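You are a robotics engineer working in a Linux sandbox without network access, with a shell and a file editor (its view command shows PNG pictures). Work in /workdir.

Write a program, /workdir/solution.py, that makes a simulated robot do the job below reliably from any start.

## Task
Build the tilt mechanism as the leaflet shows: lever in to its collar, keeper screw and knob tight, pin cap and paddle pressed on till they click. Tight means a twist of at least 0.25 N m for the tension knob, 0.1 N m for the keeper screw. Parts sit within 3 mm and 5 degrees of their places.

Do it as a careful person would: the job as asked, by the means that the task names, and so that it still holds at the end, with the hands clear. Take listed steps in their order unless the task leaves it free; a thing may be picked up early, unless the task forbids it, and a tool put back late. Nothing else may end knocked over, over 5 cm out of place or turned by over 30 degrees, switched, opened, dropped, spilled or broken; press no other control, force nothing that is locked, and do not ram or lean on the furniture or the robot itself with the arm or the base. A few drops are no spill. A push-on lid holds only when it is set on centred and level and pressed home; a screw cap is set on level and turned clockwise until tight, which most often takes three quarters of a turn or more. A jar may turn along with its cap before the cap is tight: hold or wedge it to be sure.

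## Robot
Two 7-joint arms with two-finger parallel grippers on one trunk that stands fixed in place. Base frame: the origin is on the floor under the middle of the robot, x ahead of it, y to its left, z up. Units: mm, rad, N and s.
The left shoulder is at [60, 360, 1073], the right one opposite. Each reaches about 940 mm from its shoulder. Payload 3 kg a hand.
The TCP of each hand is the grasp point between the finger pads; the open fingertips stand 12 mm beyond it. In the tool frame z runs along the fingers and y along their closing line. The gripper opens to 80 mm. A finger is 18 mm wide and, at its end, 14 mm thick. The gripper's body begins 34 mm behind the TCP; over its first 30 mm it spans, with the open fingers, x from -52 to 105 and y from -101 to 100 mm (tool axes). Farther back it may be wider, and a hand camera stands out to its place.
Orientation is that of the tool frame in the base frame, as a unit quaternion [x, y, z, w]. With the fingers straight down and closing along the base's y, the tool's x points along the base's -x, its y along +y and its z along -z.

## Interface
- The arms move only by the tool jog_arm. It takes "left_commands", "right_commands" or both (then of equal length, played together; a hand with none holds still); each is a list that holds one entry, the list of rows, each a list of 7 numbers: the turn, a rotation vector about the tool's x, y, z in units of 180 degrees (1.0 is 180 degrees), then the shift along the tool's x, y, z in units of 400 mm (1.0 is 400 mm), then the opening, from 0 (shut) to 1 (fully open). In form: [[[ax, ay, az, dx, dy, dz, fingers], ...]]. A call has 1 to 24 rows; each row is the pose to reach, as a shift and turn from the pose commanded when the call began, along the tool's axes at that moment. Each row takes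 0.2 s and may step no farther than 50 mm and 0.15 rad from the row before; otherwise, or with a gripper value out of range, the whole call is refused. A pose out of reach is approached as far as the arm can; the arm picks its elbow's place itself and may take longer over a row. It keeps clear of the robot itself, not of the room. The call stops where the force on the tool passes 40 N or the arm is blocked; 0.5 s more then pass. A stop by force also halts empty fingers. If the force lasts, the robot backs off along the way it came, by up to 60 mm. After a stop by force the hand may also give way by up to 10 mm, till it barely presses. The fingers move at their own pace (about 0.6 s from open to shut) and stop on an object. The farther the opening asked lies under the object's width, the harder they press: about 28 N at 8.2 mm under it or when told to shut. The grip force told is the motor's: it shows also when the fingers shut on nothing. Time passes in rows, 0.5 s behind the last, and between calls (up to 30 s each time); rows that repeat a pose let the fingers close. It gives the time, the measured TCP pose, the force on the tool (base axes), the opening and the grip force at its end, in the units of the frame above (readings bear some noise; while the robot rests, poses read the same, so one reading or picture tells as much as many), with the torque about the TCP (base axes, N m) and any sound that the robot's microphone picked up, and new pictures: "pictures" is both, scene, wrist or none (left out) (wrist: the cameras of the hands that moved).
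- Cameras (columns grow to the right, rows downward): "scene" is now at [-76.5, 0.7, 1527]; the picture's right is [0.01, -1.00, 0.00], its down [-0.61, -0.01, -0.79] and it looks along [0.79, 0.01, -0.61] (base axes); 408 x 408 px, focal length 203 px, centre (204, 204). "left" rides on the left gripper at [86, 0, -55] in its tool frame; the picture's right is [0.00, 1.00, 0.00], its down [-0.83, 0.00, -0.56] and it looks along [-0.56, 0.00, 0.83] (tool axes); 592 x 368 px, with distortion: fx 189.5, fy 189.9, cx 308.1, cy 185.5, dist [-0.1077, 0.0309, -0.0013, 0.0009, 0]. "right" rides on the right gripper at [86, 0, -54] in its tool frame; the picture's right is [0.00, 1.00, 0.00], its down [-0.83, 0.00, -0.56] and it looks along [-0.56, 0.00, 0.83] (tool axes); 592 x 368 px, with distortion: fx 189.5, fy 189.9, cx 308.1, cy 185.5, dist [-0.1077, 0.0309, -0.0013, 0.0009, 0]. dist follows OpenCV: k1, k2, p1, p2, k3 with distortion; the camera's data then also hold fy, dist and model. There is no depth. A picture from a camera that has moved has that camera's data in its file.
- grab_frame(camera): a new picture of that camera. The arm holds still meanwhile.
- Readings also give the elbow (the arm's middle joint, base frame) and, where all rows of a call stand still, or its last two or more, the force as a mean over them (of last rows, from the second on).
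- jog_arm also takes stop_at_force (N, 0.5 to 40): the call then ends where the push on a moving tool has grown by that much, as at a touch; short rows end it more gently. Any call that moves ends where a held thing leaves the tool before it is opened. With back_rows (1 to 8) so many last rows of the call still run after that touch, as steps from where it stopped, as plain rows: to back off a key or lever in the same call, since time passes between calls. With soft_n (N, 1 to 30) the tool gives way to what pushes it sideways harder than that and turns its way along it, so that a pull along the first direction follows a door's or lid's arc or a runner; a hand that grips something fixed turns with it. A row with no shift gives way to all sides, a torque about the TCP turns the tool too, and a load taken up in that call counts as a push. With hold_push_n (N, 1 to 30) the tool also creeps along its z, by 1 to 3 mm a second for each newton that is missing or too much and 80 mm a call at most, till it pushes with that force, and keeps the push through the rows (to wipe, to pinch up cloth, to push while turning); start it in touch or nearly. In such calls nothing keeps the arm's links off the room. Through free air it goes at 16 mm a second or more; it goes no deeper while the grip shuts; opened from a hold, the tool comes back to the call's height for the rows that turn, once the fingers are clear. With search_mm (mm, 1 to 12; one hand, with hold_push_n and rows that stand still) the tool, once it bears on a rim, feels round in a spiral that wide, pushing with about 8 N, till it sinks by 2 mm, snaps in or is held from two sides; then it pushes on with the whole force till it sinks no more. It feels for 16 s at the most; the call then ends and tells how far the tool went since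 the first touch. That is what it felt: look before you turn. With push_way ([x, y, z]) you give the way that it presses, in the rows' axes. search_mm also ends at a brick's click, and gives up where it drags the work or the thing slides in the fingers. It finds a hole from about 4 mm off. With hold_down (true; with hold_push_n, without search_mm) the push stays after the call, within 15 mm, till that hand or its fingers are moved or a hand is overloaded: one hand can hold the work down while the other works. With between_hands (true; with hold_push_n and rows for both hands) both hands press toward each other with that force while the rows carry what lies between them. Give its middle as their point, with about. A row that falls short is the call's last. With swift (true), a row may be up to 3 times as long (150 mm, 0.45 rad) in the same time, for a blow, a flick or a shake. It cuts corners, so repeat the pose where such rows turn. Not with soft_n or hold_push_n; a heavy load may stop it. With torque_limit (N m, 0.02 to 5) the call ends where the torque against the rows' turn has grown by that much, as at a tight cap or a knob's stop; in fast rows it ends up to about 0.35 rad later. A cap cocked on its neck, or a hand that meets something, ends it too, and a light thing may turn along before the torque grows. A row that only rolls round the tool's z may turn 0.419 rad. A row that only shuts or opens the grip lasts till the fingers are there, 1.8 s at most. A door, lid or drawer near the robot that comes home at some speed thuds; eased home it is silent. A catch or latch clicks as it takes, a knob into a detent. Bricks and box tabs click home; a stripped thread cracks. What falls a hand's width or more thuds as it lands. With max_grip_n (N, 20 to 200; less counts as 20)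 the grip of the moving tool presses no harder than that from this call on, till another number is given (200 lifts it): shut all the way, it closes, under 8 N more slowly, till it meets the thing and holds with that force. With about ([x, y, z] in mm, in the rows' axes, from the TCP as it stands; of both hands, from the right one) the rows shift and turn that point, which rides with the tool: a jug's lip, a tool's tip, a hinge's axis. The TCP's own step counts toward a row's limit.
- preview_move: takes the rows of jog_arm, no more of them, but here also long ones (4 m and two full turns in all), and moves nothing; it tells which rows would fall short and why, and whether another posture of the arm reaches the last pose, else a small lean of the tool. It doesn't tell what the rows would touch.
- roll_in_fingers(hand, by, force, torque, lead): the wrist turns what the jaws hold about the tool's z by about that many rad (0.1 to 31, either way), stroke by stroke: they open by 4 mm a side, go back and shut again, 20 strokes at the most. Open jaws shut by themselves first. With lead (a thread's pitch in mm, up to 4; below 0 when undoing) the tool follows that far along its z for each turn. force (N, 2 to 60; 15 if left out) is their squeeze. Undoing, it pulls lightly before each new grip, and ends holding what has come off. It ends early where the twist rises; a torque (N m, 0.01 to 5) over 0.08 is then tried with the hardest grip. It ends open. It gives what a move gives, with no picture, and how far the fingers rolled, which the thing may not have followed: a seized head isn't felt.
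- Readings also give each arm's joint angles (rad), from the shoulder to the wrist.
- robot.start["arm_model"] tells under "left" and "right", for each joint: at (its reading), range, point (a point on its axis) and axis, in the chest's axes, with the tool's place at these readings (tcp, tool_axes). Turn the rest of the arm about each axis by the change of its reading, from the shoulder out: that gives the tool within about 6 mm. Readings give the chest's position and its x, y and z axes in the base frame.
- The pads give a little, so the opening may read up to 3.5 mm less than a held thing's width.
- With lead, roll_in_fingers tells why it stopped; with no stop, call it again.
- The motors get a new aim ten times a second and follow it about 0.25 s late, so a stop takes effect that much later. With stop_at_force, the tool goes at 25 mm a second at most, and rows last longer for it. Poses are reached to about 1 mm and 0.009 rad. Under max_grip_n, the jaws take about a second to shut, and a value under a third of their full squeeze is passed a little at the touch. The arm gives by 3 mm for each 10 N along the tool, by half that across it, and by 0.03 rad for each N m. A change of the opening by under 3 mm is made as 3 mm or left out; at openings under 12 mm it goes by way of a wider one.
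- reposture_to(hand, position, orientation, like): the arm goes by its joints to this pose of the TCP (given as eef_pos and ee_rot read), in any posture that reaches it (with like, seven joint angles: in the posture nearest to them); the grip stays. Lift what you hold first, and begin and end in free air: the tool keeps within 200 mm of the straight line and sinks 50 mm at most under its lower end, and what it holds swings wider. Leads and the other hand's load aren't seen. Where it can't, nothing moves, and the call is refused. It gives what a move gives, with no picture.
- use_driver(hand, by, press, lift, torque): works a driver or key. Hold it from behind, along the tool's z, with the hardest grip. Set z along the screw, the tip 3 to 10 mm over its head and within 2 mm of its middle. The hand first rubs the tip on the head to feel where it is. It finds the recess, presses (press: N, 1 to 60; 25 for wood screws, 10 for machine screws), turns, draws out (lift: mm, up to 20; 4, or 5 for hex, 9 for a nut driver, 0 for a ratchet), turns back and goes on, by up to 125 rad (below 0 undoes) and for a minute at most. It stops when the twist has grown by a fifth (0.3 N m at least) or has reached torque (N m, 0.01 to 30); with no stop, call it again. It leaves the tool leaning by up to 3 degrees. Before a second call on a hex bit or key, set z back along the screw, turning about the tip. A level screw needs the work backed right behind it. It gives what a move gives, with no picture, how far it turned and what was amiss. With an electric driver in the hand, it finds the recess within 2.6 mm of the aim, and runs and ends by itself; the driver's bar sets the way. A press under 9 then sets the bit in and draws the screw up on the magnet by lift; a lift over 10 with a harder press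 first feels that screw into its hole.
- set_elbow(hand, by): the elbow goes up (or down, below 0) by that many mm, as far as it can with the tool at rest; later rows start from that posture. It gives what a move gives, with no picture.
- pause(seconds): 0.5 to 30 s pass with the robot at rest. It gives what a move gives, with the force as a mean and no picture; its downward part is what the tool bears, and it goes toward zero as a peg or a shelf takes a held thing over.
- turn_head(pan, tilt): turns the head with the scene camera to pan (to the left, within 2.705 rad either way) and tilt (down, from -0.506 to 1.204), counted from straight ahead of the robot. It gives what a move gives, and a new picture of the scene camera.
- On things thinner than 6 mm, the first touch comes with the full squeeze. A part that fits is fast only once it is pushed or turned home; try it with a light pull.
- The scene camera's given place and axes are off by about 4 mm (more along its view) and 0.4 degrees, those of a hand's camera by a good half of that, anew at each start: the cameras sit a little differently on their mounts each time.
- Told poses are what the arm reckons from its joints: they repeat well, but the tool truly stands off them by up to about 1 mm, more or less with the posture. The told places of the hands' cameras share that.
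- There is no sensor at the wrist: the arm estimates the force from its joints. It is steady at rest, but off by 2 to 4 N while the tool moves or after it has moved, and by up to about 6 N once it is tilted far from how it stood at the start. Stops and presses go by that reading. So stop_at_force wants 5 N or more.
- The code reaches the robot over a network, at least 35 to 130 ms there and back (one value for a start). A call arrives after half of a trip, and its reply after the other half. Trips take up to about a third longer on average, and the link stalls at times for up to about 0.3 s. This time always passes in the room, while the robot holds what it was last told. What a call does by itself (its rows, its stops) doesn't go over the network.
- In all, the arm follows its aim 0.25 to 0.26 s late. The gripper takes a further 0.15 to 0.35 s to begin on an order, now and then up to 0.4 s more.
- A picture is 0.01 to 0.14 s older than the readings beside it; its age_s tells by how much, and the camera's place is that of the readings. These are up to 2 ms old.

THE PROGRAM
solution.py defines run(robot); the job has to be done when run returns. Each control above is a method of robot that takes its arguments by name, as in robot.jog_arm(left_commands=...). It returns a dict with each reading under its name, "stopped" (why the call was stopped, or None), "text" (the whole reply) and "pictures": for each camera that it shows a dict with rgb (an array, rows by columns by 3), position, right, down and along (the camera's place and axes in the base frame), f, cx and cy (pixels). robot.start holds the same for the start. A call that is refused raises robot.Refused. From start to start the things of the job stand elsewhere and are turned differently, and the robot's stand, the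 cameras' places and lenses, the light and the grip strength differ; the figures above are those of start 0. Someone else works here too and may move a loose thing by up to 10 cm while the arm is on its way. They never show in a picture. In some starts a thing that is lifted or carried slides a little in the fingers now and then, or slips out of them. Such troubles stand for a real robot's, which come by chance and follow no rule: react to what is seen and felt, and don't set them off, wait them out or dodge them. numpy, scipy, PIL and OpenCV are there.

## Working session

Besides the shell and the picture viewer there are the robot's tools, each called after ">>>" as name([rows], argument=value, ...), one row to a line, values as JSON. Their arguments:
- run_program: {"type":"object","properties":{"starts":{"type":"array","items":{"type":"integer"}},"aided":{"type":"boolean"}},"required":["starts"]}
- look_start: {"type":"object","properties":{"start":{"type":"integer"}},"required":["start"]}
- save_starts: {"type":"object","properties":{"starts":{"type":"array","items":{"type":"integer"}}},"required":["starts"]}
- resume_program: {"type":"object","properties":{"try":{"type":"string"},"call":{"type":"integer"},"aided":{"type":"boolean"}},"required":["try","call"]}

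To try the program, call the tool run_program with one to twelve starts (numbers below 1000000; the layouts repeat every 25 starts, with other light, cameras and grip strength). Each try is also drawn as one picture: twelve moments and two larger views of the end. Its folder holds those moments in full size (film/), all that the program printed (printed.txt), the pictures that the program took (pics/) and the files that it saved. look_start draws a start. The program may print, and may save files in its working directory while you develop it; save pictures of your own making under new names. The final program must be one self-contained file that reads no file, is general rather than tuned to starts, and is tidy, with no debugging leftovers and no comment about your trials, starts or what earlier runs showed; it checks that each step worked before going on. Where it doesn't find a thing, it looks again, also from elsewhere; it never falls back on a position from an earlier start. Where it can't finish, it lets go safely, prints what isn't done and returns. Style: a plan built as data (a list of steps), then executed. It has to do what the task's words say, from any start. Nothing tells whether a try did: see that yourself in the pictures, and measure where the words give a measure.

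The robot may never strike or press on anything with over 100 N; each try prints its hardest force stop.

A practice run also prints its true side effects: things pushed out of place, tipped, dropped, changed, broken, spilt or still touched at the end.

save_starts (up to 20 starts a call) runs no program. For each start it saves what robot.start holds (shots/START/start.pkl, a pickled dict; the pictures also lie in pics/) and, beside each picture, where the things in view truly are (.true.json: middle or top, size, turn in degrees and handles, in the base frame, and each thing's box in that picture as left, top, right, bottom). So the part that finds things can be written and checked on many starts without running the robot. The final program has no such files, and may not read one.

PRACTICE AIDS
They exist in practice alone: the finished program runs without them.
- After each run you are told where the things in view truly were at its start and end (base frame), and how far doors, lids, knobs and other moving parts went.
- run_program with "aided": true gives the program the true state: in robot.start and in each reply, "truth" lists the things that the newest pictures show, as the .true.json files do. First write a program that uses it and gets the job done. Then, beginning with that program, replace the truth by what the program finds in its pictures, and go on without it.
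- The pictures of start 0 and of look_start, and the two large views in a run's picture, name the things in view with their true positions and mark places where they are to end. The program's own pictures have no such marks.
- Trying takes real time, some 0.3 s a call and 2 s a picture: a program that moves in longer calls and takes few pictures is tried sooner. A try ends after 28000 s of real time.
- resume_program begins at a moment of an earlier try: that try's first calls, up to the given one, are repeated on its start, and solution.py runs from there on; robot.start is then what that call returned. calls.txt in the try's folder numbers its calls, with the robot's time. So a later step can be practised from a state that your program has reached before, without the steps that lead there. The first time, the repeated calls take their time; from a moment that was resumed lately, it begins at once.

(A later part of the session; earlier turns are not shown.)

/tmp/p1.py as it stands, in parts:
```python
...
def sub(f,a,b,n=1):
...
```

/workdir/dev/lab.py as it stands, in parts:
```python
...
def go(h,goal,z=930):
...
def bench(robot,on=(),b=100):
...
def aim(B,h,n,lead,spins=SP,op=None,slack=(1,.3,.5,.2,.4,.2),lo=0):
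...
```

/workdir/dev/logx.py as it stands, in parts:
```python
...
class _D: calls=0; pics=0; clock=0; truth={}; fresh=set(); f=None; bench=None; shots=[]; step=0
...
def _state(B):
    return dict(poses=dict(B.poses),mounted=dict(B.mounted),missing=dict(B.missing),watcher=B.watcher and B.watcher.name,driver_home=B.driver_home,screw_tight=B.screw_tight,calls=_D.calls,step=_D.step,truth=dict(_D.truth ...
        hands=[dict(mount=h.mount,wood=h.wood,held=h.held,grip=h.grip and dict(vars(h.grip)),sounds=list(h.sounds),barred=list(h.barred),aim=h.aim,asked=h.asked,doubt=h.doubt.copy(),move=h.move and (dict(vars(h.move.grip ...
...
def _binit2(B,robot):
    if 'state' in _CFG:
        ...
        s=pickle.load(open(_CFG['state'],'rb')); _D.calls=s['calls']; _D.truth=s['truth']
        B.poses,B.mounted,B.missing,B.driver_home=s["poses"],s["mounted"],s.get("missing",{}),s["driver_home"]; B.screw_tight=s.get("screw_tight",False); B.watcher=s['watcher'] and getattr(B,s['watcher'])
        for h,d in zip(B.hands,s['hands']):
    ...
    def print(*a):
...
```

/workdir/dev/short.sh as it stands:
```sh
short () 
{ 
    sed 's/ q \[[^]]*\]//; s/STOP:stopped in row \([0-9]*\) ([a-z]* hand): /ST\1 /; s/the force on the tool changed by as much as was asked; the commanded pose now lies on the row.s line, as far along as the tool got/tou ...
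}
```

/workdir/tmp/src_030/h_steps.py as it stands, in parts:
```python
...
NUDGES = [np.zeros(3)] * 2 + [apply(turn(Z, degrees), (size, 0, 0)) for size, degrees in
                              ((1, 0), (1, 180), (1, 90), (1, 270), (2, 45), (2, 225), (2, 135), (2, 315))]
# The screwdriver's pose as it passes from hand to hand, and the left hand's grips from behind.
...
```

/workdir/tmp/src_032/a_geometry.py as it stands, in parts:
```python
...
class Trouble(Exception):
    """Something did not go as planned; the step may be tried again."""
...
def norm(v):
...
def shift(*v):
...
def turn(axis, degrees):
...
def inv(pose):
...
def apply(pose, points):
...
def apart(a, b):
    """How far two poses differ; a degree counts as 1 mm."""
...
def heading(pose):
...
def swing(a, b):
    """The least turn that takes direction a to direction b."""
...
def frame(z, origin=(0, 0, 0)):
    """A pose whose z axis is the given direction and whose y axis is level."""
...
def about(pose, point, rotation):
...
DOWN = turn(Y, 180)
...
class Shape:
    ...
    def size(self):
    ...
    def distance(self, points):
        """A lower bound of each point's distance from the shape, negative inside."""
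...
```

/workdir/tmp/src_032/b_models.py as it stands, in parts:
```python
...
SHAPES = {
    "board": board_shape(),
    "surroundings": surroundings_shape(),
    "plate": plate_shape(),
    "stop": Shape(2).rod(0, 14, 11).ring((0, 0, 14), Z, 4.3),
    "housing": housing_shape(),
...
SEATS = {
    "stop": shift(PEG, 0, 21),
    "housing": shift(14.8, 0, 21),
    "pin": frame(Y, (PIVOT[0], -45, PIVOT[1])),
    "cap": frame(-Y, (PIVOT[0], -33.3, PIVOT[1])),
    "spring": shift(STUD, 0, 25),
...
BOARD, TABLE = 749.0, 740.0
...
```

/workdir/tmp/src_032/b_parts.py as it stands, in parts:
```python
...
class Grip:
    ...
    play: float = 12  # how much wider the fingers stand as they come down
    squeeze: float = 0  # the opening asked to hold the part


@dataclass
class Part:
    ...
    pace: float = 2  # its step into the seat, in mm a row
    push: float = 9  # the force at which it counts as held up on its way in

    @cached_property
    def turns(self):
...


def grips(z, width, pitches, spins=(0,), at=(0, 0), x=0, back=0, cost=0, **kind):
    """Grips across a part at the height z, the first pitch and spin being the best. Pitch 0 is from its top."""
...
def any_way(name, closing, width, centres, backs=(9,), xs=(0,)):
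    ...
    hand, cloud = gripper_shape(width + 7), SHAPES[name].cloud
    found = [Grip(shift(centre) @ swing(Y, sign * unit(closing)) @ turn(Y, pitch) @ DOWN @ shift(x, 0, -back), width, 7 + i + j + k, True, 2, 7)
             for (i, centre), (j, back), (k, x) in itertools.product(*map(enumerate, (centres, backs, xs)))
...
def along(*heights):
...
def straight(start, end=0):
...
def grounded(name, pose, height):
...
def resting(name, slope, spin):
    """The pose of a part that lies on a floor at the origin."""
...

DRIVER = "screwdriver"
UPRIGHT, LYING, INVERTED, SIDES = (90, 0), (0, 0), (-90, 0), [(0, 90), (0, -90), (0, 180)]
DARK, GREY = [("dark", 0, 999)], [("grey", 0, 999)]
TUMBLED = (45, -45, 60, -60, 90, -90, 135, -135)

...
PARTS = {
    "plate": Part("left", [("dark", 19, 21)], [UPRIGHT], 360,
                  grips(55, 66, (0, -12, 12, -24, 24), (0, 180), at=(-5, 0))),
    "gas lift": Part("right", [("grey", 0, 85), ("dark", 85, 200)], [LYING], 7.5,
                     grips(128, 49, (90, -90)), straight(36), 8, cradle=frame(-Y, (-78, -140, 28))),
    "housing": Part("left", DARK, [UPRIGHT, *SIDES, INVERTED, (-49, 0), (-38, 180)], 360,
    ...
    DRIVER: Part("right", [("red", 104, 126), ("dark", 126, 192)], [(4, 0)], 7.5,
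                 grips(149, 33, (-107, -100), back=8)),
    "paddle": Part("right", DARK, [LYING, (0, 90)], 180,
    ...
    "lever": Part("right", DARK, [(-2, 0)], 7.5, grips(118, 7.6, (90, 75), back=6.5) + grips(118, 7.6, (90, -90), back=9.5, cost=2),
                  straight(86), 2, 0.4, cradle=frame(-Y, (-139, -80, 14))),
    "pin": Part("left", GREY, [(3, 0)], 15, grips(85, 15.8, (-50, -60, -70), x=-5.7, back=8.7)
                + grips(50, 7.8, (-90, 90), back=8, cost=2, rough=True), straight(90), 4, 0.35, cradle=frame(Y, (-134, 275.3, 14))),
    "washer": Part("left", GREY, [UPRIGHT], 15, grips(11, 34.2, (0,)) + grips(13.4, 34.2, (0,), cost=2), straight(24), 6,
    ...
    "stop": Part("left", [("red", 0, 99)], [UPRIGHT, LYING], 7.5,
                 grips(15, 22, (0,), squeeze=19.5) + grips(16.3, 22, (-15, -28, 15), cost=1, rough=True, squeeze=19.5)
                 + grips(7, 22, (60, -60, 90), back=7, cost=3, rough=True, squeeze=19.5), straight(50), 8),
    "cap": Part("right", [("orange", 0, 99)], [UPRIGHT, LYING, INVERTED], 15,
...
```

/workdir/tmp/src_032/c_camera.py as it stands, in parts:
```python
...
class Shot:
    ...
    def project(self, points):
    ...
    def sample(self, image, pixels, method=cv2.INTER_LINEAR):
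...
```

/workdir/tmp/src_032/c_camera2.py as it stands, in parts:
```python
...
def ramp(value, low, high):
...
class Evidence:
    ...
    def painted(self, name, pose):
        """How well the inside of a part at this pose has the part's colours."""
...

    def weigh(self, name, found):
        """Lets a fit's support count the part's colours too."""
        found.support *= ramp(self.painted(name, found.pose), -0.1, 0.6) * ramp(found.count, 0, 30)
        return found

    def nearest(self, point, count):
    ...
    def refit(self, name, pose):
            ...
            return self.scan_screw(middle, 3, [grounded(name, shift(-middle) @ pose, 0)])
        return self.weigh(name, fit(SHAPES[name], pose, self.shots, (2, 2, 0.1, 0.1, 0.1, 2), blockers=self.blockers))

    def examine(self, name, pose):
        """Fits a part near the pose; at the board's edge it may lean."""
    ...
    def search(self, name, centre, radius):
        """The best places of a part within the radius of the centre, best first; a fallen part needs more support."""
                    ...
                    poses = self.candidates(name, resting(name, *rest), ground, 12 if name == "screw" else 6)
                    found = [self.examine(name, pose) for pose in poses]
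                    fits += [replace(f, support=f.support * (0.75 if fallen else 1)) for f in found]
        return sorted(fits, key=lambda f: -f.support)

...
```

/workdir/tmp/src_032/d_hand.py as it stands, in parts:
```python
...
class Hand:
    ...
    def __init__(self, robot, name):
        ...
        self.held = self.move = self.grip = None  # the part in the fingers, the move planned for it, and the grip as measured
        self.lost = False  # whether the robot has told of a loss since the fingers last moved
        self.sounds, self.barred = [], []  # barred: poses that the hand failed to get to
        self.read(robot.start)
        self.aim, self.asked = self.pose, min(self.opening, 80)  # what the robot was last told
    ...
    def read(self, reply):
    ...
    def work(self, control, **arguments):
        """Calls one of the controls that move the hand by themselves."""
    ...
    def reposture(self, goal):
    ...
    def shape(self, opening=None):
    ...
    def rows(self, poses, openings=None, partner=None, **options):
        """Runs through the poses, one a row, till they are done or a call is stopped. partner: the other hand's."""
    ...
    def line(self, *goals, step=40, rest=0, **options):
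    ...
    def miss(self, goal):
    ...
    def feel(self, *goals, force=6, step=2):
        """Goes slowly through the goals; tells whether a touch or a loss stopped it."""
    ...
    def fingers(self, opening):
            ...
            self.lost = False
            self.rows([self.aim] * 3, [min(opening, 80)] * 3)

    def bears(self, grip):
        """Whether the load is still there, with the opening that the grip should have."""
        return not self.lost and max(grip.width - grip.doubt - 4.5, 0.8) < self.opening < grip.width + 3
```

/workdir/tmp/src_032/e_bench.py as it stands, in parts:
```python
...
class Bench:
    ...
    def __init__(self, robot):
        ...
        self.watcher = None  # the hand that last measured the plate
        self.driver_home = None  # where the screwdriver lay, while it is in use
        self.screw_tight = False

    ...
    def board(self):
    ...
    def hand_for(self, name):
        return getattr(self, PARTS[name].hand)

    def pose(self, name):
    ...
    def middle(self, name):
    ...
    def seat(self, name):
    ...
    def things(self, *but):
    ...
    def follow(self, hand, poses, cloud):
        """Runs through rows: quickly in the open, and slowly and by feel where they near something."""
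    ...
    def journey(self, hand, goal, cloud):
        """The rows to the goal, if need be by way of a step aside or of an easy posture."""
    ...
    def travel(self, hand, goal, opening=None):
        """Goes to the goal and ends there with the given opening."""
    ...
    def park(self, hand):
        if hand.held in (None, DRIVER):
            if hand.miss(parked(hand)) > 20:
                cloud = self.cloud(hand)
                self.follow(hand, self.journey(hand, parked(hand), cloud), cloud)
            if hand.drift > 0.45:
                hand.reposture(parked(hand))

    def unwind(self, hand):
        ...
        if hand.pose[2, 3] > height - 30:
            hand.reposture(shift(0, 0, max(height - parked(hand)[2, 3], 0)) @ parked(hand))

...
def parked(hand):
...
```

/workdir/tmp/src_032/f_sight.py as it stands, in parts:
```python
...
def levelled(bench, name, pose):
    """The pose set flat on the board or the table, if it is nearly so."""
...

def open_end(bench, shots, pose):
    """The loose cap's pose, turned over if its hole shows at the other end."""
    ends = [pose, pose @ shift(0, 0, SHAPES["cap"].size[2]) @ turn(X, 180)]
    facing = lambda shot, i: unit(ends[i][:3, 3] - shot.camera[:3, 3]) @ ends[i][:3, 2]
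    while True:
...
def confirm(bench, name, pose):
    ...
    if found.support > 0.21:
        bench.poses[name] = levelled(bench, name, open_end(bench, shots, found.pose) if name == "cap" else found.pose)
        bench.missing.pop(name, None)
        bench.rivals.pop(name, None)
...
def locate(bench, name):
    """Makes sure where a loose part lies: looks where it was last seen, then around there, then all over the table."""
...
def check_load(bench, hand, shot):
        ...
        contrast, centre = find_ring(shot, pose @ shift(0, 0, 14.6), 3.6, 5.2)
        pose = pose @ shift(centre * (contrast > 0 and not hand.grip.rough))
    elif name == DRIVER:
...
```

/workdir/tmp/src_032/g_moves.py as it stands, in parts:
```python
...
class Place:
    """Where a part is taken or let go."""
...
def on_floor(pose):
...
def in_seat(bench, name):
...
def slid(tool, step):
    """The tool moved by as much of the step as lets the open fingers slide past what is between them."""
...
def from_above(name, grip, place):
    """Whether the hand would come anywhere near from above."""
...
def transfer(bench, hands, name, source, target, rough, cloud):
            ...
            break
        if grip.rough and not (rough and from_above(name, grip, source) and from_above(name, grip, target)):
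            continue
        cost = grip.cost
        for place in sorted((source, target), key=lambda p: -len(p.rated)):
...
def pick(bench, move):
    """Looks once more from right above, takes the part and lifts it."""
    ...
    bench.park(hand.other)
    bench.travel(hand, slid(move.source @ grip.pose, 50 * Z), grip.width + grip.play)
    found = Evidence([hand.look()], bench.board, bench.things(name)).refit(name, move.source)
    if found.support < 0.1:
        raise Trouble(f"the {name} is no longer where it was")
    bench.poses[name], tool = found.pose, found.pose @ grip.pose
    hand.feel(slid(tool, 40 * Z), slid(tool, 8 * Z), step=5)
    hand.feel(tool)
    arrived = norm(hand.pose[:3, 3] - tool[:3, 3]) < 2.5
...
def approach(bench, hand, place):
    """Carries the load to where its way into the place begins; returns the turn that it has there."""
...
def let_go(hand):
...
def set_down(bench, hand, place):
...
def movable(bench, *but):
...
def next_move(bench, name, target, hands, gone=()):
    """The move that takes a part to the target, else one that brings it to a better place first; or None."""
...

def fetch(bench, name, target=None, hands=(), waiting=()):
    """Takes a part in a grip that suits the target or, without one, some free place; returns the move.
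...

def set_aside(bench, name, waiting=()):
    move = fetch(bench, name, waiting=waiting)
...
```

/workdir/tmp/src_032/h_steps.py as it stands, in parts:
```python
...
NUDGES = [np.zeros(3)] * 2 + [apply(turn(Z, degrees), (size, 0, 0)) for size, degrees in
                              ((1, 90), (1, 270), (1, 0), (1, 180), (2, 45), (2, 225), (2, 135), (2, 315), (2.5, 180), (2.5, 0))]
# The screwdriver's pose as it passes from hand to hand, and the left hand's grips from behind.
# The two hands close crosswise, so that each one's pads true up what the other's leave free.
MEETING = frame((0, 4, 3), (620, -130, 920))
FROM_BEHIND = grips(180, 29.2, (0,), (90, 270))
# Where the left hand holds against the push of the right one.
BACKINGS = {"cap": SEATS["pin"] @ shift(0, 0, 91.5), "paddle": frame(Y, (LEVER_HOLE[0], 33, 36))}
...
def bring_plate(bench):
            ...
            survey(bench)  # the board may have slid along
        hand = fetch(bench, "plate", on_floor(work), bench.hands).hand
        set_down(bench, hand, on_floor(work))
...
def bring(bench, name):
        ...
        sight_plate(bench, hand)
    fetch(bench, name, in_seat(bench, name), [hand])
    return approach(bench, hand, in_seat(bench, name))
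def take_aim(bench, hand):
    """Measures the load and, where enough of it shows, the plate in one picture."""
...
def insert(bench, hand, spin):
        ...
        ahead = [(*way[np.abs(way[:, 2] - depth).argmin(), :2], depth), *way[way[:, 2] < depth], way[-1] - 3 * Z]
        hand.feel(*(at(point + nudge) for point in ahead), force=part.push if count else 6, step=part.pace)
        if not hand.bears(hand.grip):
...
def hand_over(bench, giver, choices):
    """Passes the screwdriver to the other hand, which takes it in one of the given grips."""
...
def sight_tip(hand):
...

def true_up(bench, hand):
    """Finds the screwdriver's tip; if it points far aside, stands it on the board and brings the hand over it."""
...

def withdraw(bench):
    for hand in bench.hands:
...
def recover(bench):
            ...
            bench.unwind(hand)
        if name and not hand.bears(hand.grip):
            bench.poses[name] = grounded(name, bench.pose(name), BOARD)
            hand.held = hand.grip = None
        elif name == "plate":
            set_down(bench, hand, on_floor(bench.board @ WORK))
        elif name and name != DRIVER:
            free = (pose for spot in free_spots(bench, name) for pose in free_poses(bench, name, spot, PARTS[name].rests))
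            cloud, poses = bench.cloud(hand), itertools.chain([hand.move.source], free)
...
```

```bash
cd /workdir && . dev/short.sh; awk '$1>=403 && $1<=478' runs/032_start18/log.txt | grep -v "PRINT\|===\|fingers$\|LOOK\|follow$" | grep -v "{right: 1} " | short 140 | head -48; grep -h "INSERTED keeper" runs/03[12]*/log.txt | cut -c14- | tr '\n' ';'
```

```text
 406  941.9   FIT fit_plate plate shots [406] sup 0.58 n 636 moved [0.5, -0.5, -1.5] turned [0.0, 0.0, 0.1] err[-1.0, -0.4, -1.4] dyaw 0.6 t
 411  950.6   EXAM keeper sup 0.45 n 460 err[-1.1, 0.8, 0.1] dyaw 0.3 tilt 0
 411  950.6   CONFIRM keeper True err[-1.1, 0.8, 0.2] dyaw 0.3 tilt 0 z [-0.0, -0.0, 1.0]
 411  950.6   PICK keeper right grip 1 w 25 lean 20 cost 2.6 to [623.0, 19.3, 786.8]
 414  954.9   FIT refit keeper shots [414] sup 0.55 n 217 moved [-0.6, 0.5, -0.0] turned [-0.0, -0.0, -1.0] err[-1.7, 1.3, 0.1] dyaw -0.7 ti
 415  957.6 r {right: 10, saf: 6} p [798.9, -409.1, 795.3] z [0.24, -0.24, -0.94] F [0.3, -0.8, -0.8] op 37.8   fetch>pick>pick>feel
 416  959.2 r {right: 5, saf: 6} p [798.8, -409.3, 787.0] z [0.24, -0.24, -0.94] F [-0.3, -0.9, 0.3] op 37.8   fetch>pick>pick>feel
 418  962.4 r {right: 5} p [799.3, -409.5, 811.9] z [0.24, -0.24, -0.94] F [0.0, 0.9, -1.4] op 25.2   fetch>pick>pick
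 421  971.5   FIT check_load keeper shots [421] sup 0.30 n 186 moved [-0.1, -1.0, -0.6] turned [-0.0, -0.0, 0.0] err[-1.8, -2.4, 4.8] dyaw 0
 421  971.5   FIT check_load keeper shots [421] sup 0.37 n 187 moved [-0.1, -0.4, -0.4] turned [0.0, 0.0, 0.0] err[-1.8, -1.7, 1.9] dyaw 0.4
 421  971.5   FIT check_load keeper shots [421] sup 0.27 n 197 moved [-0.0, -0.1, 0.1] turned [-0.0, 0.0, 0.0] err[-1.7, -1.4, -0.6] dyaw 0.
 421  971.5   FIT check_load keeper shots [421] sup 0.20 n 199 moved [0.1, 0.5, 0.4] turned [0.0, 0.0, -0.0] err[-1.6, -0.8, -3.2] dyaw 0.4 
 421  971.5   LOAD keeper moved [-0.1, -1.0, -0.6] err[-1.8, -2.4, 4.8] dyaw 0.4 tilt 1
 421  971.5   FIT fit_plate plate shots [421] sup 0.42 n 492 moved [0.4, -0.2, 0.1] turned [-0.0, -0.0, -0.0] err[-0.6, -0.6, 0.1] dyaw 0.6 
 422  972.5 r {right: 1, saf: 6} p [636.6, 16.0, 851.7] z [0.06, 0.34, -0.94] F [1.3, 0.1, -1.6] op 25.2   mount>insert>insert>feel
 423  977.3 r {right: 24, saf: 6} p [637.0, 16.9, 830.3] z [0.05, 0.34, -0.94] F [1.4, -0.9, -0.8] op 25.2 ST21 touch  mount>insert>insert>f
 425  980.2 r {right: 12, saf: 9} p [636.8, 17.7, 833.4] z [0.05, 0.34, -0.94] F [1.6, -0.4, -1.3] op 25.2 ST8 touch  mount>insert>insert>fe
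 427  984.7 r {right: 17, saf: 9} p [636.7, 16.8, 830.3] z [0.05, 0.34, -0.94] F [1.8, 0.3, 0.1] op 25.2 ST15 touch  mount>insert>insert>fee
 429  987.3 r {right: 12, saf: 9} p [637.6, 18.1, 834.3] z [0.05, 0.34, -0.94] F [1.7, -2.3, -0.4] op 25.2 ST6 touch  mount>insert>insert>fe
 431  991.3 r {right: 18, saf: 9} p [636.0, 18.2, 834.0] z [0.05, 0.34, -0.94] F [1.5, -1.2, -0.4] op 25.2 ST13 touch  mount>insert>insert>f
 433  995.2 r {right: 18, saf: 9} p [637.2, 17.7, 833.3] z [0.05, 0.34, -0.94] F [1.2, -0.5, 0.2] op 25.2 ST13 touch  mount>insert>insert>fe
 435  999.8 r {right: 18, saf: 9} p [635.7, 17.5, 830.4] z [0.05, 0.34, -0.94] F [1.4, 0.0, 0.5] op 25.2 ST16 touch  mount>insert>insert>fee
 437 1002.8 r {right: 15, saf: 9} p [638.0, 18.0, 834.3] z [0.05, 0.34, -0.94] F [-3.1, -2.6, 0.8] op 25.2 ST8 touch  mount>insert>insert>fe
 439 1007.3 r {right: 18, saf: 9} p [637.8, 17.0, 830.4] z [0.05, 0.34, -0.94] F [1.2, 0.2, -1.1] op 25.2 ST16 touch  mount>insert>insert>fe
 441 1010.6 r {right: 15, saf: 9} p [636.9, 18.5, 834.2] z [0.05, 0.33, -0.94] F [2.8, -2.8, -0.9] op 25.2 ST10 touch  mount>insert>insert>f
 443 1014.4 r {right: 19, saf: 9} p [638.0, 18.0, 833.2] z [0.06, 0.34, -0.94] F [-1.2, -1.0, -0.7] op 25.2 ST12 touch  mount>insert>insert>
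 445 1018.5 r {right: 18, saf: 9} p [635.6, 18.2, 833.7] z [0.06, 0.34, -0.94] F [1.5, -0.7, 0.4] op 25.2 ST13 touch  mount>insert>insert>fe
 447 1020.6 r {right: 4, saf: 20} p [635.0, 19.6, 850.7] z [0.06, 0.34, -0.94] F [1.9, 0.5, -1.8] op 25.2   mount>insert>insert>feel
 447 1020.6 TROUBLE the keeper does not go in mount>insert>insert
 447 1020.6   INSERTED keeper False in seat frame [1.8, -1.4, 25.3]
 451 1032.2   FIT check_load keeper shots [451] sup 0.30 n 183 moved [0.2, -0.1, 0.2] turned [0.1, -0.0, -0.0] err[-1.9, 1.4, 4.6] dyaw 0.5 
 451 1032.2   FIT check_load keeper shots [451] sup 0.39 n 197 moved [-0.0, 0.1, -0.1] turned [0.0, -0.1, -0.0] err[-2.2, 1.7, 1.2] dyaw 0.5
 451 1032.2   FIT check_load keeper shots [451] sup 0.22 n 201 moved [0.1, -0.0, 0.1] turned [0.0, -0.0, -0.0] err[-2.1, 1.5, -1.5] dyaw 0.5
 451 1032.2   FIT check_load keeper shots [451] sup 0.19 n 205 moved [-0.1, 0.2, -0.1] turned [0.0, -0.0, -0.0] err[-2.3, 1.7, -4.7] dyaw 0.
 451 1032.2   LOAD keeper moved [-0.0, 0.1, -3.1] err[-2.2, 1.7, 1.2] dyaw 0.5 tilt 0
 452 1035.2 r {right: 11, saf: 5} p [800.6, -410.2, 791.3] z [0.25, -0.24, -0.94] F [0.7, -1.2, 0.5] op 25.2 ST11 touch  resume>recover>set_
 454 1039.1 r {right: 9, saf: 12} p [789.0, -399.6, 833.2] z [0.25, -0.24, -0.94] F [1.2, -0.3, -1.9] op 33.2   resume>recover>set_down>let_
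 457 1045.5   FIT fit_plate plate shots [457] sup 0.60 n 655 moved [-0.4, 0.4, -1.4] turned [-0.0, -0.0, -0.1] err[-1.0, -0.2, -1.4] dyaw 0.
 462 1054.2   EXAM keeper sup 0.44 n 460 err[-1.5, 0.4, 0.1] dyaw 0.4 tilt 0
 462 1054.2   CONFIRM keeper True err[-1.5, 0.4, 0.1] dyaw 0.4 tilt 0 z [0.0, 0.0, 1.0]
 462 1054.2   PICK keeper right grip 1 w 25 lean 20 cost 2.5 to [622.9, 19.7, 786.8]
 465 1058.2   FIT refit keeper shots [465] sup 0.57 n 217 moved [-0.5, 0.2, -0.0] turned [-0.0, -0.0, -0.4] err[-2.0, 0.5, 0.1] dyaw 0.1 til
 466 1060.7 r {right: 9, saf: 6} p [800.2, -412.9, 795.2] z [0.24, -0.24, -0.94] F [0.7, -0.1, 0.3] op 37.2   fetch>pick>pick>feel
 467 1062.3 r {right: 5, saf: 6} p [801.2, -412.0, 787.1] z [0.24, -0.24, -0.94] F [-0.3, -0.8, 0.5] op 37.2   fetch>pick>pick>feel
 469 1065.5 r {right: 5} p [800.7, -411.8, 812.6] z [0.24, -0.24, -0.94] F [0.2, -0.3, -0.9] op 25.2   fetch>pick>pick
 472 1074.6   FIT check_load keeper shots [472] sup 0.38 n 179 moved [0.1, 0.7, 0.2] turned [0.0, 0.0, -0.0] err[-1.6, 0.5, 1.2] dyaw -0.5 t
 472 1074.6   FIT check_load keeper shots [472] sup 0.25 n 189 moved [-0.0, -0.2, 0.0] turned [-0.0, -0.0, -0.0] err[-1.7, -0.4, -2.0] dyaw 
 472 1074.6   FIT check_load keeper shots [472] sup 0.23 n 201 moved [-0.1, -0.4, 0.0] turned [-0.0, 0.0, -0.0] err[-1.8, -0.6, -5.0] dyaw -
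 INSERTED keeper True in seat frame [-0.2, 0.6, 1.9]; INSERTED keeper True in seat frame [-0.3, -0.6, 1.3]; INSERTED keeper True in seat frame [-1.1, -1.0, 1.4]; INSERTED keeper True in seat frame [0.3, 0.5, -0.2]; INSERTED keeper True in seat frame [0.0, 0.5, 0.0]; INSERTED keeper True in seat frame [0.5, -0.3, -0.3]; INSERTED keeper True in seat frame [0.4, 0.2, -0.2]; INSERTED keeper True in seat frame [-0.4, -0.7, 1.1]; INSERTED keeper True in seat frame [0.2, 0.8, 0.2]; INSERTED keeper True in seat frame [0.0, 0.8, 1.5]; INSERTED keeper True in seat frame [-0.4, -0.4, -0.2]; INSERTED keeper True in seat frame [-0.2, -0.3, 1.0]; INSERTED keeper True in seat frame [-0.2, -1.4, 1.0]; INSERTED keeper False in seat frame [1.8, -1.4, 25.3]; INSERTED keeper True in seat frame [0.4, 0.1, 1.0]; INSERTED keeper True in seat frame [0.4, 0.9, 0.2]; INSERTED keeper True in seat frame [0.3, 0.2, -0.2]; INSERTED keeper True in seat frame [0.5, -0.1, -0.2]; INSERTED keeper True in seat frame [0.1, 0.0, -0.4];
```

```bash
cd /workdir && cat > /tmp/a2.py <<'E'
import glob,re,numpy as np,collections
D=[]
for r in sorted(glob.glob('runs/03[12]_start*')):
    g=collections.defaultdict(list)
    for l in open(r+'/log.txt'):
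        m=re.search(r'FIT check_load (.*?) shots \[(\d+)\] sup ([\d.]+).*err(\[.*?\])',l)
        if m and 'STALE' not in l: g[m[1],m[2]].append((float(m[3]),np.linalg.norm(eval(m[4]))))
    D+=[(r[5:],k,np.array(v)) for k,v in g.items() if len(v)==4]
print(len(D))
for f in ((.8,.72,.65),(.87,.78,.7),(.92,.85,.8),(1,1,1)):
    bad=[]
    for r,k,v in D:
        i=np.argmax([max(v[0,0],.19),*(v[1:,0]*f)])
        if v[i,1]>v[:,1].min()+1.3: bad.append((r[-6:],k[0],i,round(v[i,1],1)))
    print(f,len(bad),bad[:14])
E
python3 /tmp/a2.py
```

```text
285
(0.8, 0.72, 0.65) 5 [('start1', 'housing', np.int64(0), np.float64(17.5)), ('start1', 'housing', np.int64(0), np.float64(16.3)), ('tart10', 'plate', np.int64(0), np.float64(19.0)), ('start9', 'keeper', np.int64(0), np.float64(3.2)), ('tart18', 'keeper', np.int64(0), np.float64(5.7))]
(0.87, 0.78, 0.7) 5 [('start1', 'housing', np.int64(0), np.float64(17.5)), ('start1', 'housing', np.int64(0), np.float64(16.3)), ('tart10', 'plate', np.int64(0), np.float64(19.0)), ('start9', 'keeper', np.int64(0), np.float64(3.2)), ('tart15', 'lever', np.int64(1), np.float64(10.0))]
(0.92, 0.85, 0.8) 8 [('start1', 'housing', np.int64(0), np.float64(17.5)), ('start1', 'housing', np.int64(0), np.float64(16.3)), ('tart10', 'plate', np.int64(0), np.float64(19.0)), ('start6', 'cap', np.int64(1), np.float64(3.9)), ('start9', 'spring', np.int64(1), np.float64(2.7)), ('start9', 'keeper', np.int64(0), np.float64(3.2)), ('tart15', 'lever', np.int64(1), np.float64(5.8)), ('tart15', 'lever', np.int64(1), np.float64(10.0))]
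(1, 1, 1) 18 [('start1', 'housing', np.int64(0), np.float64(17.5)), ('start1', 'housing', np.int64(0), np.float64(16.3)), ('start1', 'spring', np.int64(1), np.float64(3.4)), ('tart10', 'plate', np.int64(0), np.float64(19.0)), ('tart10', 'cap', np.int64(3), np.float64(10.4)), ('start5', 'cap', np.int64(1), np.float64(3.3)), ('start6', 'cap', np.int64(1), np.float64(3.9)), ('start9', 'spring', np.int64(1), np.float64(2.7)), ('start9', 'keeper', np.int64(0), np.float64(3.2)), ('tart13', 'spring', np.int64(3), np.float64(9.9)), ('tart15', 'spring', np.int64(2), np.float64(6.7)), ('tart15', 'lever', np.int64(2), np.float64(8.6)), ('tart15', 'lever', np.int64(2), np.float64(13.1)), ('tart15', 'lever', np.int64(3), np.float64(15.2))]
```

```bash
cd /workdir && cat > /tmp/e1.py <<'E'
exec(open('/tmp/p1.py').read())
# --- parts
sub('b_parts.py','''    squeeze: float = 0  # the opening asked to hold the part
''','''    squeeze: float = 0  # the opening asked to hold the part
    hand: str = None  # the only hand that may use it
''')
sub('b_parts.py','''    push: float = 9  # the force at which it counts as held up on its way in
''','''    push: float = 9  # the force at which it counts as held up on its way in
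    stray: tuple = (1, 1, 0)  # how far it may be off along the seat's axes when it is held up
''')
sub('b_parts.py','''width, 7 + i + j + k, True, 2, 7)''','''width, AWKWARD + i + j + k, True, 2, 7)''')
sub('b_parts.py','''DRIVER = "screwdriver"
''','''DRIVER = "screwdriver"
AWKWARD = 7  # grips of this cost are the last resort
''')
sub('b_parts.py','''                 grips(149, 33, (-107, -100), back=8)),''','''                 grips(149, 33, (-107, -100), back=8, hand="right")
                 + grips(180, 33, (60, 50), back=8, hand="left") + grips(180, 33, (-60, -50), (180,), back=8, hand="left")),''')
sub('b_parts.py','''straight(86), 2, 0.4, cradle''','''straight(86), 2, 0.4, stray=(2.8, 1.6, 0), cradle''')
sub('b_parts.py','''straight(90), 4, 0.35, cradle''','''straight(90), 4, 0.35, stray=(2, 1.4, 0), cradle''')
sub('b_parts.py','''                 grips(15, 22, (0,), squeeze=19.5) + grips(16.3, 22, (-15, -28, 15), cost=1, rough=True, squeeze=19.5)
                 + grips(7, 22, (60, -60, 90), back=7, cost=3, rough=True, squeeze=19.5), straight(50), 8),''',
'''                 grips(15, 22, (0,), **SOFT) + grips(16.3, 22, (-15, -28, 15), cost=1, rough=True, **SOFT)
                 + grips(7, 22, (60, -60, 90), back=7, cost=3, rough=True, **SOFT), straight(50), 8),''')
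sub('b_parts.py','''TUMBLED = (45''','''SOFT = {"squeeze": 18.8, "doubt": 2}
TUMBLED = (45''')
# --- finder
sub('c_camera2.py','''    def weigh(self, name, found):
        """Lets a fit's support count the part's colours too."""
        found.support *= ramp(self.painted(name, found.pose), -0.1, 0.6) * ramp(found.count, 0, 30)
        return found
''','''    def weigh(self, name, found, least=0):
        """Lets a fit's support count the part's colours too."""
        found.support *= max(ramp(self.painted(name, found.pose), -0.1, 0.6), least) * ramp(found.count, 0, 30)
        return found

    def overlap(self, name, pose):
        """How deep a part at this pose would reach into the known things."""
        points = apply(pose, SHAPES[name].cloud)
        return -min(shape.distance(apply(inv(at), points)).min() for shape, at in self.blockers)
''')
sub('c_camera2.py','''(2, 2, 0.1, 0.1, 0.1, 2), blockers=self.blockers))''','''(2, 2, 0.1, 0.1, 0.1, 2), blockers=self.blockers), 0.3)''')
sub('c_camera2.py','''                    found = [self.examine(name, pose) for pose in poses]
                    fits += [replace(f, support=f.support * (0.75 if fallen else 1)) for f in found]
''','''                    for found in [self.examine(name, pose) for pose in poses]:
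                        found.support *= (0.75 if fallen else 1) * (0.5 if self.overlap(name, found.pose) > 3.5 else 1)
                        fits.append(found)
''')
# --- hand
sub('d_hand.py','''            self.lost = False
            self.rows([self.aim] * 3, [min(opening, 80)] * 3)
''','''            self.rows([self.aim] * 3, [min(opening, 80)] * 3)
            self.lost = False
''')
sub('d_hand.py','''< self.opening < grip.width + 3
''','''< self.opening < grip.width + 3

    def pinches(self):
        """Whether anything at all is left between the fingers."""
        return self.bears(self.grip) or self.opening > self.grip.squeeze + 2.5
''')
# --- bench
sub('e_bench.py','''        self.driver_home = None  # where the screwdriver lay, while it is in use
''','''        self.homes = {}  # where things lay before they were first taken
''')
sub('e_bench.py','''        return getattr(self, PARTS[name].hand)
''','''        if name == DRIVER and name in self.poses and self.middle(name)[1] > self.board[1, 3] + 60:
            return self.left
        return getattr(self, PARTS[name].hand)
''')
sub('e_bench.py','''        if hand.held in (None, DRIVER):
            if hand.miss(parked(hand)) > 20:
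                cloud = self.cloud(hand)
                self.follow(hand, self.journey(hand, parked(hand), cloud), cloud)
            if hand.drift > 0.45:
                hand.reposture(parked(hand))
''','''        """Takes a hand out of the way; one that holds the screwdriver stays over the table."""
        goal = shift(720, self.board[1, 3] + 400 * hand.side, 1030) @ DOWN if hand.held else parked(hand)
        if hand.held in (None, DRIVER) and hand.miss(goal) > 20:
            cloud = self.cloud(hand)
            self.follow(hand, self.journey(hand, goal, cloud), cloud)
        if hand.drift > 0.45 and not hand.held:
            hand.reposture(goal)
''')
sub('e_bench.py','''            hand.reposture(shift(0, 0, max(height - parked(hand)[2, 3], 0)) @ parked(hand))''',
'''            hand.reposture(shift(250 * bool(hand.held), 0, max(height - parked(hand)[2, 3], 0)) @ parked(hand))''')
# --- sight
sub('f_sight.py','''def open_end(bench, shots, pose):
    """The loose cap's pose, turned over if its hole shows at the other end."""
    ends = [pose, pose @ shift(0, 0, SHAPES["cap"].size[2]) @ turn(X, 180)]
    facing''','''def either_way(name, pose):
    return [pose, pose @ shift(0, 0, SHAPES[name].size[2]) @ turn(X, 180)]


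def collar_end(shots, pose):
    """The loose lever's pose, turned round if its shiny collar breaks the dark rod at the other end."""
    def contrast(end):
        tones = np.array([shot.sample(shot.tone, shot.project(apply(end, along(*range(63, 89))) + 5 * Z)) for shot in shots])
        return np.abs(tones[:, 7:-7] - (tones[:, :-14] + tones[:, 14:]) / 2).max(1).sum()

    return max(either_way("lever", pose), key=contrast)


def open_end(bench, shots, pose):
    """The loose cap's pose, turned over if its hole shows at the other end."""
    ends = either_way("cap", pose)
    facing''')
sub('f_sight.py','''        bench.poses[name] = levelled(bench, name, open_end(bench, shots, found.pose) if name == "cap" else found.pose)
''','''        pose = open_end(bench, shots, found.pose) if name == "cap" else found.pose
        bench.poses[name] = levelled(bench, name, collar_end(shots, pose) if name == "lever" else pose)
''')
sub('f_sight.py','''(contrast > 0 and not hand.grip.rough)''','''(contrast > 0 and norm(centre) < 2.6 and not hand.grip.rough)''')
sub('f_sight.py','(0.8, 0.72, 0.65)','(0.86, 0.76, 0.68)')
# --- moves
sub('g_moves.py','''        if grip.rough and not (rough and from_above(name, grip, source) and from_above(name, grip, target)):
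            continue
''','''        if grip.hand not in (None, hand.name):
            continue
        if grip.rough and not (rough and from_above(name, grip, source) and from_above(name, grip, target)):
            continue
''')
sub('g_moves.py','''    bench.travel(hand, slid(move.source @ grip.pose, 50 * Z), grip.width + grip.play)
''','''    bench.travel(hand, slid(move.source @ grip.pose, 50 * Z), grip.width + grip.play)
    bench.homes.setdefault(name, move.source)
''')
sub('g_moves.py','''    if found.support < 0.1:
        raise''','''    if found.support < 0.1:
        hand.barred.append(move.source @ grip.pose)
        bench.homes.pop(name) if bench.homes[name] is move.source else None
        raise''')
s=open('/workdir/src/g_moves.py').read()
s=s.replace('''    bench.homes.setdefault(name, move.source)
''','').replace('''        bench.homes.pop(name) if bench.homes[name] is move.source else None
''','').replace('''    bench.poses[name], tool = found.pose, found.pose @ grip.pose
''','''    bench.poses[name], tool = found.pose, found.pose @ grip.pose
    bench.homes.setdefault(name, found.pose)
''')
a=s.index('def fetch(');b=s.index('def set_aside')
s=s[:a]+'''def in_the_way(bench, name, target, hands, waiting, planner):
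    """The part without which, and without the nearer ones, the planner finds a move; or None."""
    ends = [bench.middle(name)] + ([target.pose[:3, 3]] if target else [])
    others = sorted(movable(bench, name, *waiting), key=lambda other: norm(bench.middle(other) - ends).min())[:4]
    return next((other for i, other in enumerate(others) if planner(bench, name, target, hands, others[:i + 1])), None)


def fetch(bench, name, target=None, waiting=()):
    """Takes a part in a grip that suits the target or, without one, some free place; returns the move.

    Where no grip does, the part or its neighbours are moved first.
    """
    for _ in range(6):
        locate(bench, name)
        hands = bench.hands if name == "plate" else [bench.hand_for(name)]
        move, blocker = next_move(bench, name, target, hands), None
        if not move or (target and move.grip.cost >= AWKWARD):
            blocker = in_the_way(bench, name, target, hands, waiting, direct_move if move else next_move)
        if blocker and (not move or next_move(bench, blocker, None, ())):
            set_aside(bench, blocker, (name, *waiting))
            continue
        if not move:
            break
        pick(bench, move)
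        if not target or move.target.pose is target.pose:
            return move
        set_down(bench, move.hand, move.target)
    raise Trouble(f"there is no way to take the {name}")


'''+s[b:]
open('/workdir/src/g_moves.py','w').write(s)
# --- steps
sub('h_steps.py','''((1, 90), (1, 270), (1, 0), (1, 180),''','''((1, 0), (1, 180), (1, 90), (1, 270),''')
sub('h_steps.py','at(point + nudge) for','at(point + nudge * part.stray) for')
sub('h_steps.py','fetch(bench, "plate", on_floor(work), bench.hands).hand','fetch(bench, "plate", on_floor(work)).hand')
sub('h_steps.py','fetch(bench, name, in_seat(bench, name), [hand])','fetch(bench, name, in_seat(bench, name))')
sub('h_steps.py','(620, -130, 920)','(680, -130, 920)')
sub('h_steps.py','''FROM_BEHIND = grips(180, 29.2, (0,), (90, 270))
''','''FROM_BEHIND, FROM_ASIDE = grips(180, 29.2, (0,), (90, 270)), PARTS[DRIVER].grips[:2]
''')
s=open('/workdir/src/h_steps.py').read()
a=s.index('def true_up');b=s.index('def withdraw')
s=s[:a]+'''def open_spot(bench, xs, ys):
    """The spot within these ranges of the board's frame that is farthest from all things."""
    spots = apply(bench.board, list(itertools.product(range(*xs, 10), range(*ys, 10), [0])))
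    return spots[cKDTree(bench.points(DRIVER)[:, :2]).query(spots[:, :2])[0].argmax()]


def true_up(bench, hand):
    """Finds the screwdriver's tip; if it points far aside, stands it on the board and brings the hand over it."""
    bench.park(hand.other)
    approach(bench, hand, Place(shift(open_spot(bench, (-60, 1), (100, 390))), np.outer((20, 25), Z), 0))
    tip = sight_tip(hand)
    for _ in range(2):
        if tip is not None and norm(tip[:2] / (7, 4)) > 1:
            hand.line(shift(0, 0, -35) @ hand.aim, step=10)
            hand.feel(shift(0, 0, -25) @ hand.aim, force=5)
            hand.line(hand.aim @ shift(tip[0], tip[1], 2), step=1.5)
            hand.line(shift(0, 0, 12) @ hand.aim, step=4)
            tip = sight_tip(hand)
    return tip is not None and norm(tip[:2]) < 12


def lay_driver(bench, hand):
    """For a screwdriver that hangs badly in the left hand: stands its tip on the board, leans it over and lets go."""
    spot = open_spot(bench, (-20, 21), (220, 260))
    bench.park(hand.other)
    bench.travel(hand, shift(spot + 245 * Z) @ turn(Z, -90) @ DOWN)
    hand.feel(shift(0, 0, -90) @ hand.aim, force=5, step=3)
    hand.feel(*(about(shift(0, 0, 2) @ hand.aim, spot, turn(X, -degrees)) for degrees in range(6, 67, 6)), force=10, step=5)
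    bench.poses[DRIVER] = grounded(DRIVER, frame(Y, spot), BOARD)
    hand.grip = replace(hand.grip, width=45)
    let_go(hand)


def pick_driver(bench):
    """Ends with the screwdriver in the right hand; where that cannot get at it, the left one passes it over."""
    if bench.right.held != DRIVER and fetch(bench, DRIVER, on_floor(MEETING)).hand is bench.left:
        hand_over(bench, bench.left, FROM_ASIDE)


def take_driver(bench):
    """Ends with the screwdriver held from behind by the left hand."""
    if bench.left.held != DRIVER:
        pick_driver(bench)
        lay = bench.right.move.source
        flats = inv(lay) @ frame(lay[:3, 2], lay[:3, 3])
        hand_over(bench, bench.right, [replace(grip, pose=flats @ grip.pose) for grip in FROM_BEHIND])
    if not true_up(bench, bench.left):
        if bench.left.bears(bench.left.grip):
            return_driver(bench)
        raise Trouble("the screwdriver does not sit straight in the left hand")


def drive_screw(bench):
    """Turns the keeper screw in till it is down and tight."""
    take_driver(bench)
    hand, length = bench.left, SHAPES["screw"].size[2]
    head = lambda: bench.seat("screw") @ shift(0, 0, PARTS["screw"].way[-1][2] + length)
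    approach(bench, hand, Place(head(), np.outer((6, 25), Z), 0))
    hand.line(about(hand.aim, bench.pose(DRIVER)[:3, 3], swing(hand.aim[:3, 2], -Z)))
    for height in (10, 4):
        take_aim(bench, hand)
        if hand.feel(shift((head() - bench.pose(DRIVER))[:3, 3] + height * Z) @ hand.aim, step=3):
            hand.line(shift(0, 0, 5) @ hand.aim, step=3)
    stopped = None if hand.bears(hand.grip) else "the screwdriver has slid in the fingers"
    for _ in range(7):
        stopped = stopped or hand.work("use_driver", by=60, press=10, lift=4, torque=0.3)["stopped"]
    hand.feel(shift(0, 0, -10) @ hand.aim, force=5, step=1)
    proud = (inv(bench.seat("screw")) @ bench.pose(DRIVER))[2, 3] - length + 1
    hand.line(shift(0, 0, 30) @ hand.aim, step=3)
    if "twist" not in (stopped or "") or abs(proud) > 3:
        raise Trouble(f"the keeper screw is not down and tight ({stopped})")
    bench.mounted["screw"], bench.screw_tight = SEATS["screw"], True


def return_driver(bench):
    home = bench.homes.get(DRIVER)
    if home is None:
        return
    if bench.left.held == DRIVER:
        hand_over(bench, bench.left, FROM_ASIDE)
    pick_driver(bench)
    set_down(bench, bench.right, on_floor(home))
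    locate(bench, DRIVER)
    if apart(bench.poses[DRIVER] @ turn(Z, -heading(inv(home) @ bench.poses[DRIVER])), home) > 20:
        raise Trouble("the screwdriver is not back in its place")
    del bench.homes[DRIVER]


'''+s[b:]
a=s.index('        if name and not hand.bears(hand.grip):');b=s.index('        elif name == "plate":')
s=s[:a]+'''        if name and not hand.pinches():
            ground = bench.middle(name) * (1, 1, 0) + BOARD * Z
            upright = name == DRIVER and hand is bench.left
            bench.poses[name] = shift(ground) @ resting(name, *LYING) if upright else grounded(name, bench.pose(name), BOARD)
            hand.held = hand.grip = None
        elif name == DRIVER and hand is bench.left and not (hand.bears(hand.grip) and hand.move.grip.hand is None):
            lay_driver(bench, hand)
'''+s[b:]
s=s.replace('''        elif name and name != DRIVER:
''','''        elif name and not (name == DRIVER and hand.bears(hand.grip)):
''')
open('/workdir/src/h_steps.py','w').write(s)
E
python3 /tmp/e1.py && sed -i 's/driver_home=B.driver_home/homes=dict(B.homes)/; s/B.driver_home=s\["poses"\]/B.homes=s["poses"]/; s/s\["driver_home"\]/s.get("homes",{})/' dev/logx.py dev/ls.py && grep -n "driver_home\|fetch(" dev/*.py src/*.py | grep -v "^dev/exp" | cut -c1-160; cat dev/dry.py | head -70
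```

```text
src/g_moves.py:242:def fetch(bench, name, target=None, waiting=()):
src/g_moves.py:266:    move = fetch(bench, name, waiting=waiting)
src/h_steps.py:66:        hand = fetch(bench, "plate", on_floor(work)).hand
src/h_steps.py:78:    fetch(bench, name, in_seat(bench, name))
src/h_steps.py:297:    if bench.right.held != DRIVER and fetch(bench, DRIVER, on_floor(MEETING)).hand is bench.left:
"""dry run with an ideal robot and ideal sight: python3 dev/dry.py [-v] STARTS"""
exec(open('/workdir/dev/base.py').read())
V='-v' in sys.argv; SEED=int(os.environ.get('SEED',0))
class Mock:
    class Refused(Exception): pass
    def __init__(s,st):
        s.start=pickle.load(open(f'/workdir/shots/{st}/start.pkl','rb')); s.h={n:Hand(s,n) for n in('left','right')}
        s.t=s.n=s.pics=0; s.width={'left':0,'right':0}; s.both=0; s.drove=0; s.short=0
    def reply(s,stopped=None,text='',**more):
        r={'stopped':stopped,'text':text,'clock':s.t,'pictures':{},**more}; s.n+=1
        for n,h in s.h.items():
            r.update({n+'_eef_pos':h.pose[:3,3],n+'_ee_rot':Rotation.from_matrix(h.pose[:3,:3]).as_quat(),n+'_opening':h.opening,n+'_joint angles':h.joints,n+'_force':[0,0,0],n+'_moment':[0,0,0],n+'_grasp_force':0})
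        return r
    def jog_arm(s,left_commands=None,right_commands=None,**o):
        stopped=None; text=''
        for n,c in (('left',left_commands),('right',right_commands)):
            if not c: continue
            h=s.h[n]; base=last=h.pose; assert 1<=len(c[0])<=24; rows=c[0]
            if o.get('stop_at_force')==5 and h.opening<1: rows=rows[:5]; stopped='row %d touch'%len(rows)
            for k,row in enumerate(rows):
                row=np.array(row); p=base@twist(np.r_[row[3:6]*400,row[:3]*180])
                if n=='left' and o.get('stop_at_force')==5 and 28<h.opening<30 and s.B.left.held==DRIVER and p[2,3]-180<(810 if s.drove and norm(p[:2,3]-s.B.pose('screw')[:2,3])<20 else 749): stopped='row %d touch'%(k+1); break
                d=inv(last)@p; rv=rotvec(d)
                assert norm(d[:3,3])<=50.01 and norm(rv)<=8.59,(d,rv)
                s.t+=max(.2,norm(d[:3,3])/25) if 'stop_at_force' in o else .2
                q,ok=h.arm.solve(p[None],h.joints); h.joints=q[0]; last=p; h.pose=p if ok[0] else h.arm.forward(q)[0][0]; s.short+=not ok[0]
                if V and not ok[0]: print('  short',n,p[:3,3].round(),p[:3,2].round(2).tolist(),q[0].round(2).tolist(),round(apart(p,h.pose),1),[f.name for f in __import__('traceback').extract_stack()][3:-3])
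            if row[6]*80>h.opening+1: s.width[n]=s.width[n] if h.opening<1 else 0
            h.opening=max(row[6]*80,s.width[n])
        if left_commands and right_commands:
            s.both+=1; text='heard: snap' if s.both%4==3 else ''
        s.t+=.6; return s.reply(stopped,text)
    def grab_frame(s,camera):
        r=s.reply(); p=dict(s.start['pictures'][camera]); s.pics+=1
        c=s.h[camera].pose@s.h[camera].lens; p.update(position=c[:3,3],right=c[:3,0],down=c[:3,1],along=c[:3,2])
        r['pictures']={camera:p}; return r
    def roll_in_fingers(s,hand,**a):
        h=s.h[hand]; h.pose=h.pose@shift(0,0,7); s.t+=170; return s.reply('the twist rose',**{'fingers rolled':41})
    def reposture_to(s,hand,position,orientation,like):
        h=s.h[hand]; h.pose=rigid(Rotation.from_quat(orientation).as_matrix(),position); h.joints=np.array(like); s.t+=3; return s.reply()
    def use_driver(s,hand,**a):
        h=s.h[hand]; h.pose=h.pose@shift(0,0,8); s.drove=1; s.t+=145; return s.reply('the twist has grown',turned=38)
def fit(shape,pose,*a,**k): return Fit(pose,.7,200)
class Evidence:
    def __init__(s,*a): pass
    def weigh(s,n,f): return f
    def refit(s,n,p): return Fit(p,.7,200)
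    def examine(s,n,p):
        if n=='screw' and -.6<p[2,2]<0: p=shift(*apply(p,SHAPES[n].middle)[:2],float(floor(BOARDPOSE,p[:3,3])))@turn(Z,np.degrees(np.arctan2(p[1,2],p[0,2])))@resting(n,14,0)
        return Fit(p,.7,200)
    def search(s,*a): return []
calibrate=lambda h,s,p=None:p
def survey(b): b.poses['plate']=shift(790-b.poses['plate'][0,3],0,0)@b.poses['plate']
find_tip=lambda s,l:l*Z
open_end=lambda b,s,p:p
find_ring=lambda *a:(.3,np.zeros(3))
def dry(st):
    global pick,hand_over,BOARDPOSE
    M=Mock(st); B=M.B=Bench(M); log=[]; t0=time.time()
    B.poses=world(st,SEED); BOARDPOSE=B.board
    for h in B.hands: sethand(M.h[h.name],parked(h)); h.read(M.reply()); h.aim=h.pose
    _pick,_over=pick,hand_over
    def pick(b,m):
        i=PARTS[m.name].grips.index(m.grip) if m.grip in PARTS[m.name].grips else 999
        if V or i>1 or m.cost>6: log.append('%s:%s g%d c%.1f'%(m.name,m.hand.name[0],i,m.cost))
        f=m.hand.fingers
        def fingers(o):
            if o==m.grip.squeeze: M.width[m.hand.name]=m.grip.width
            f(o)
        m.hand.fingers=fingers
```

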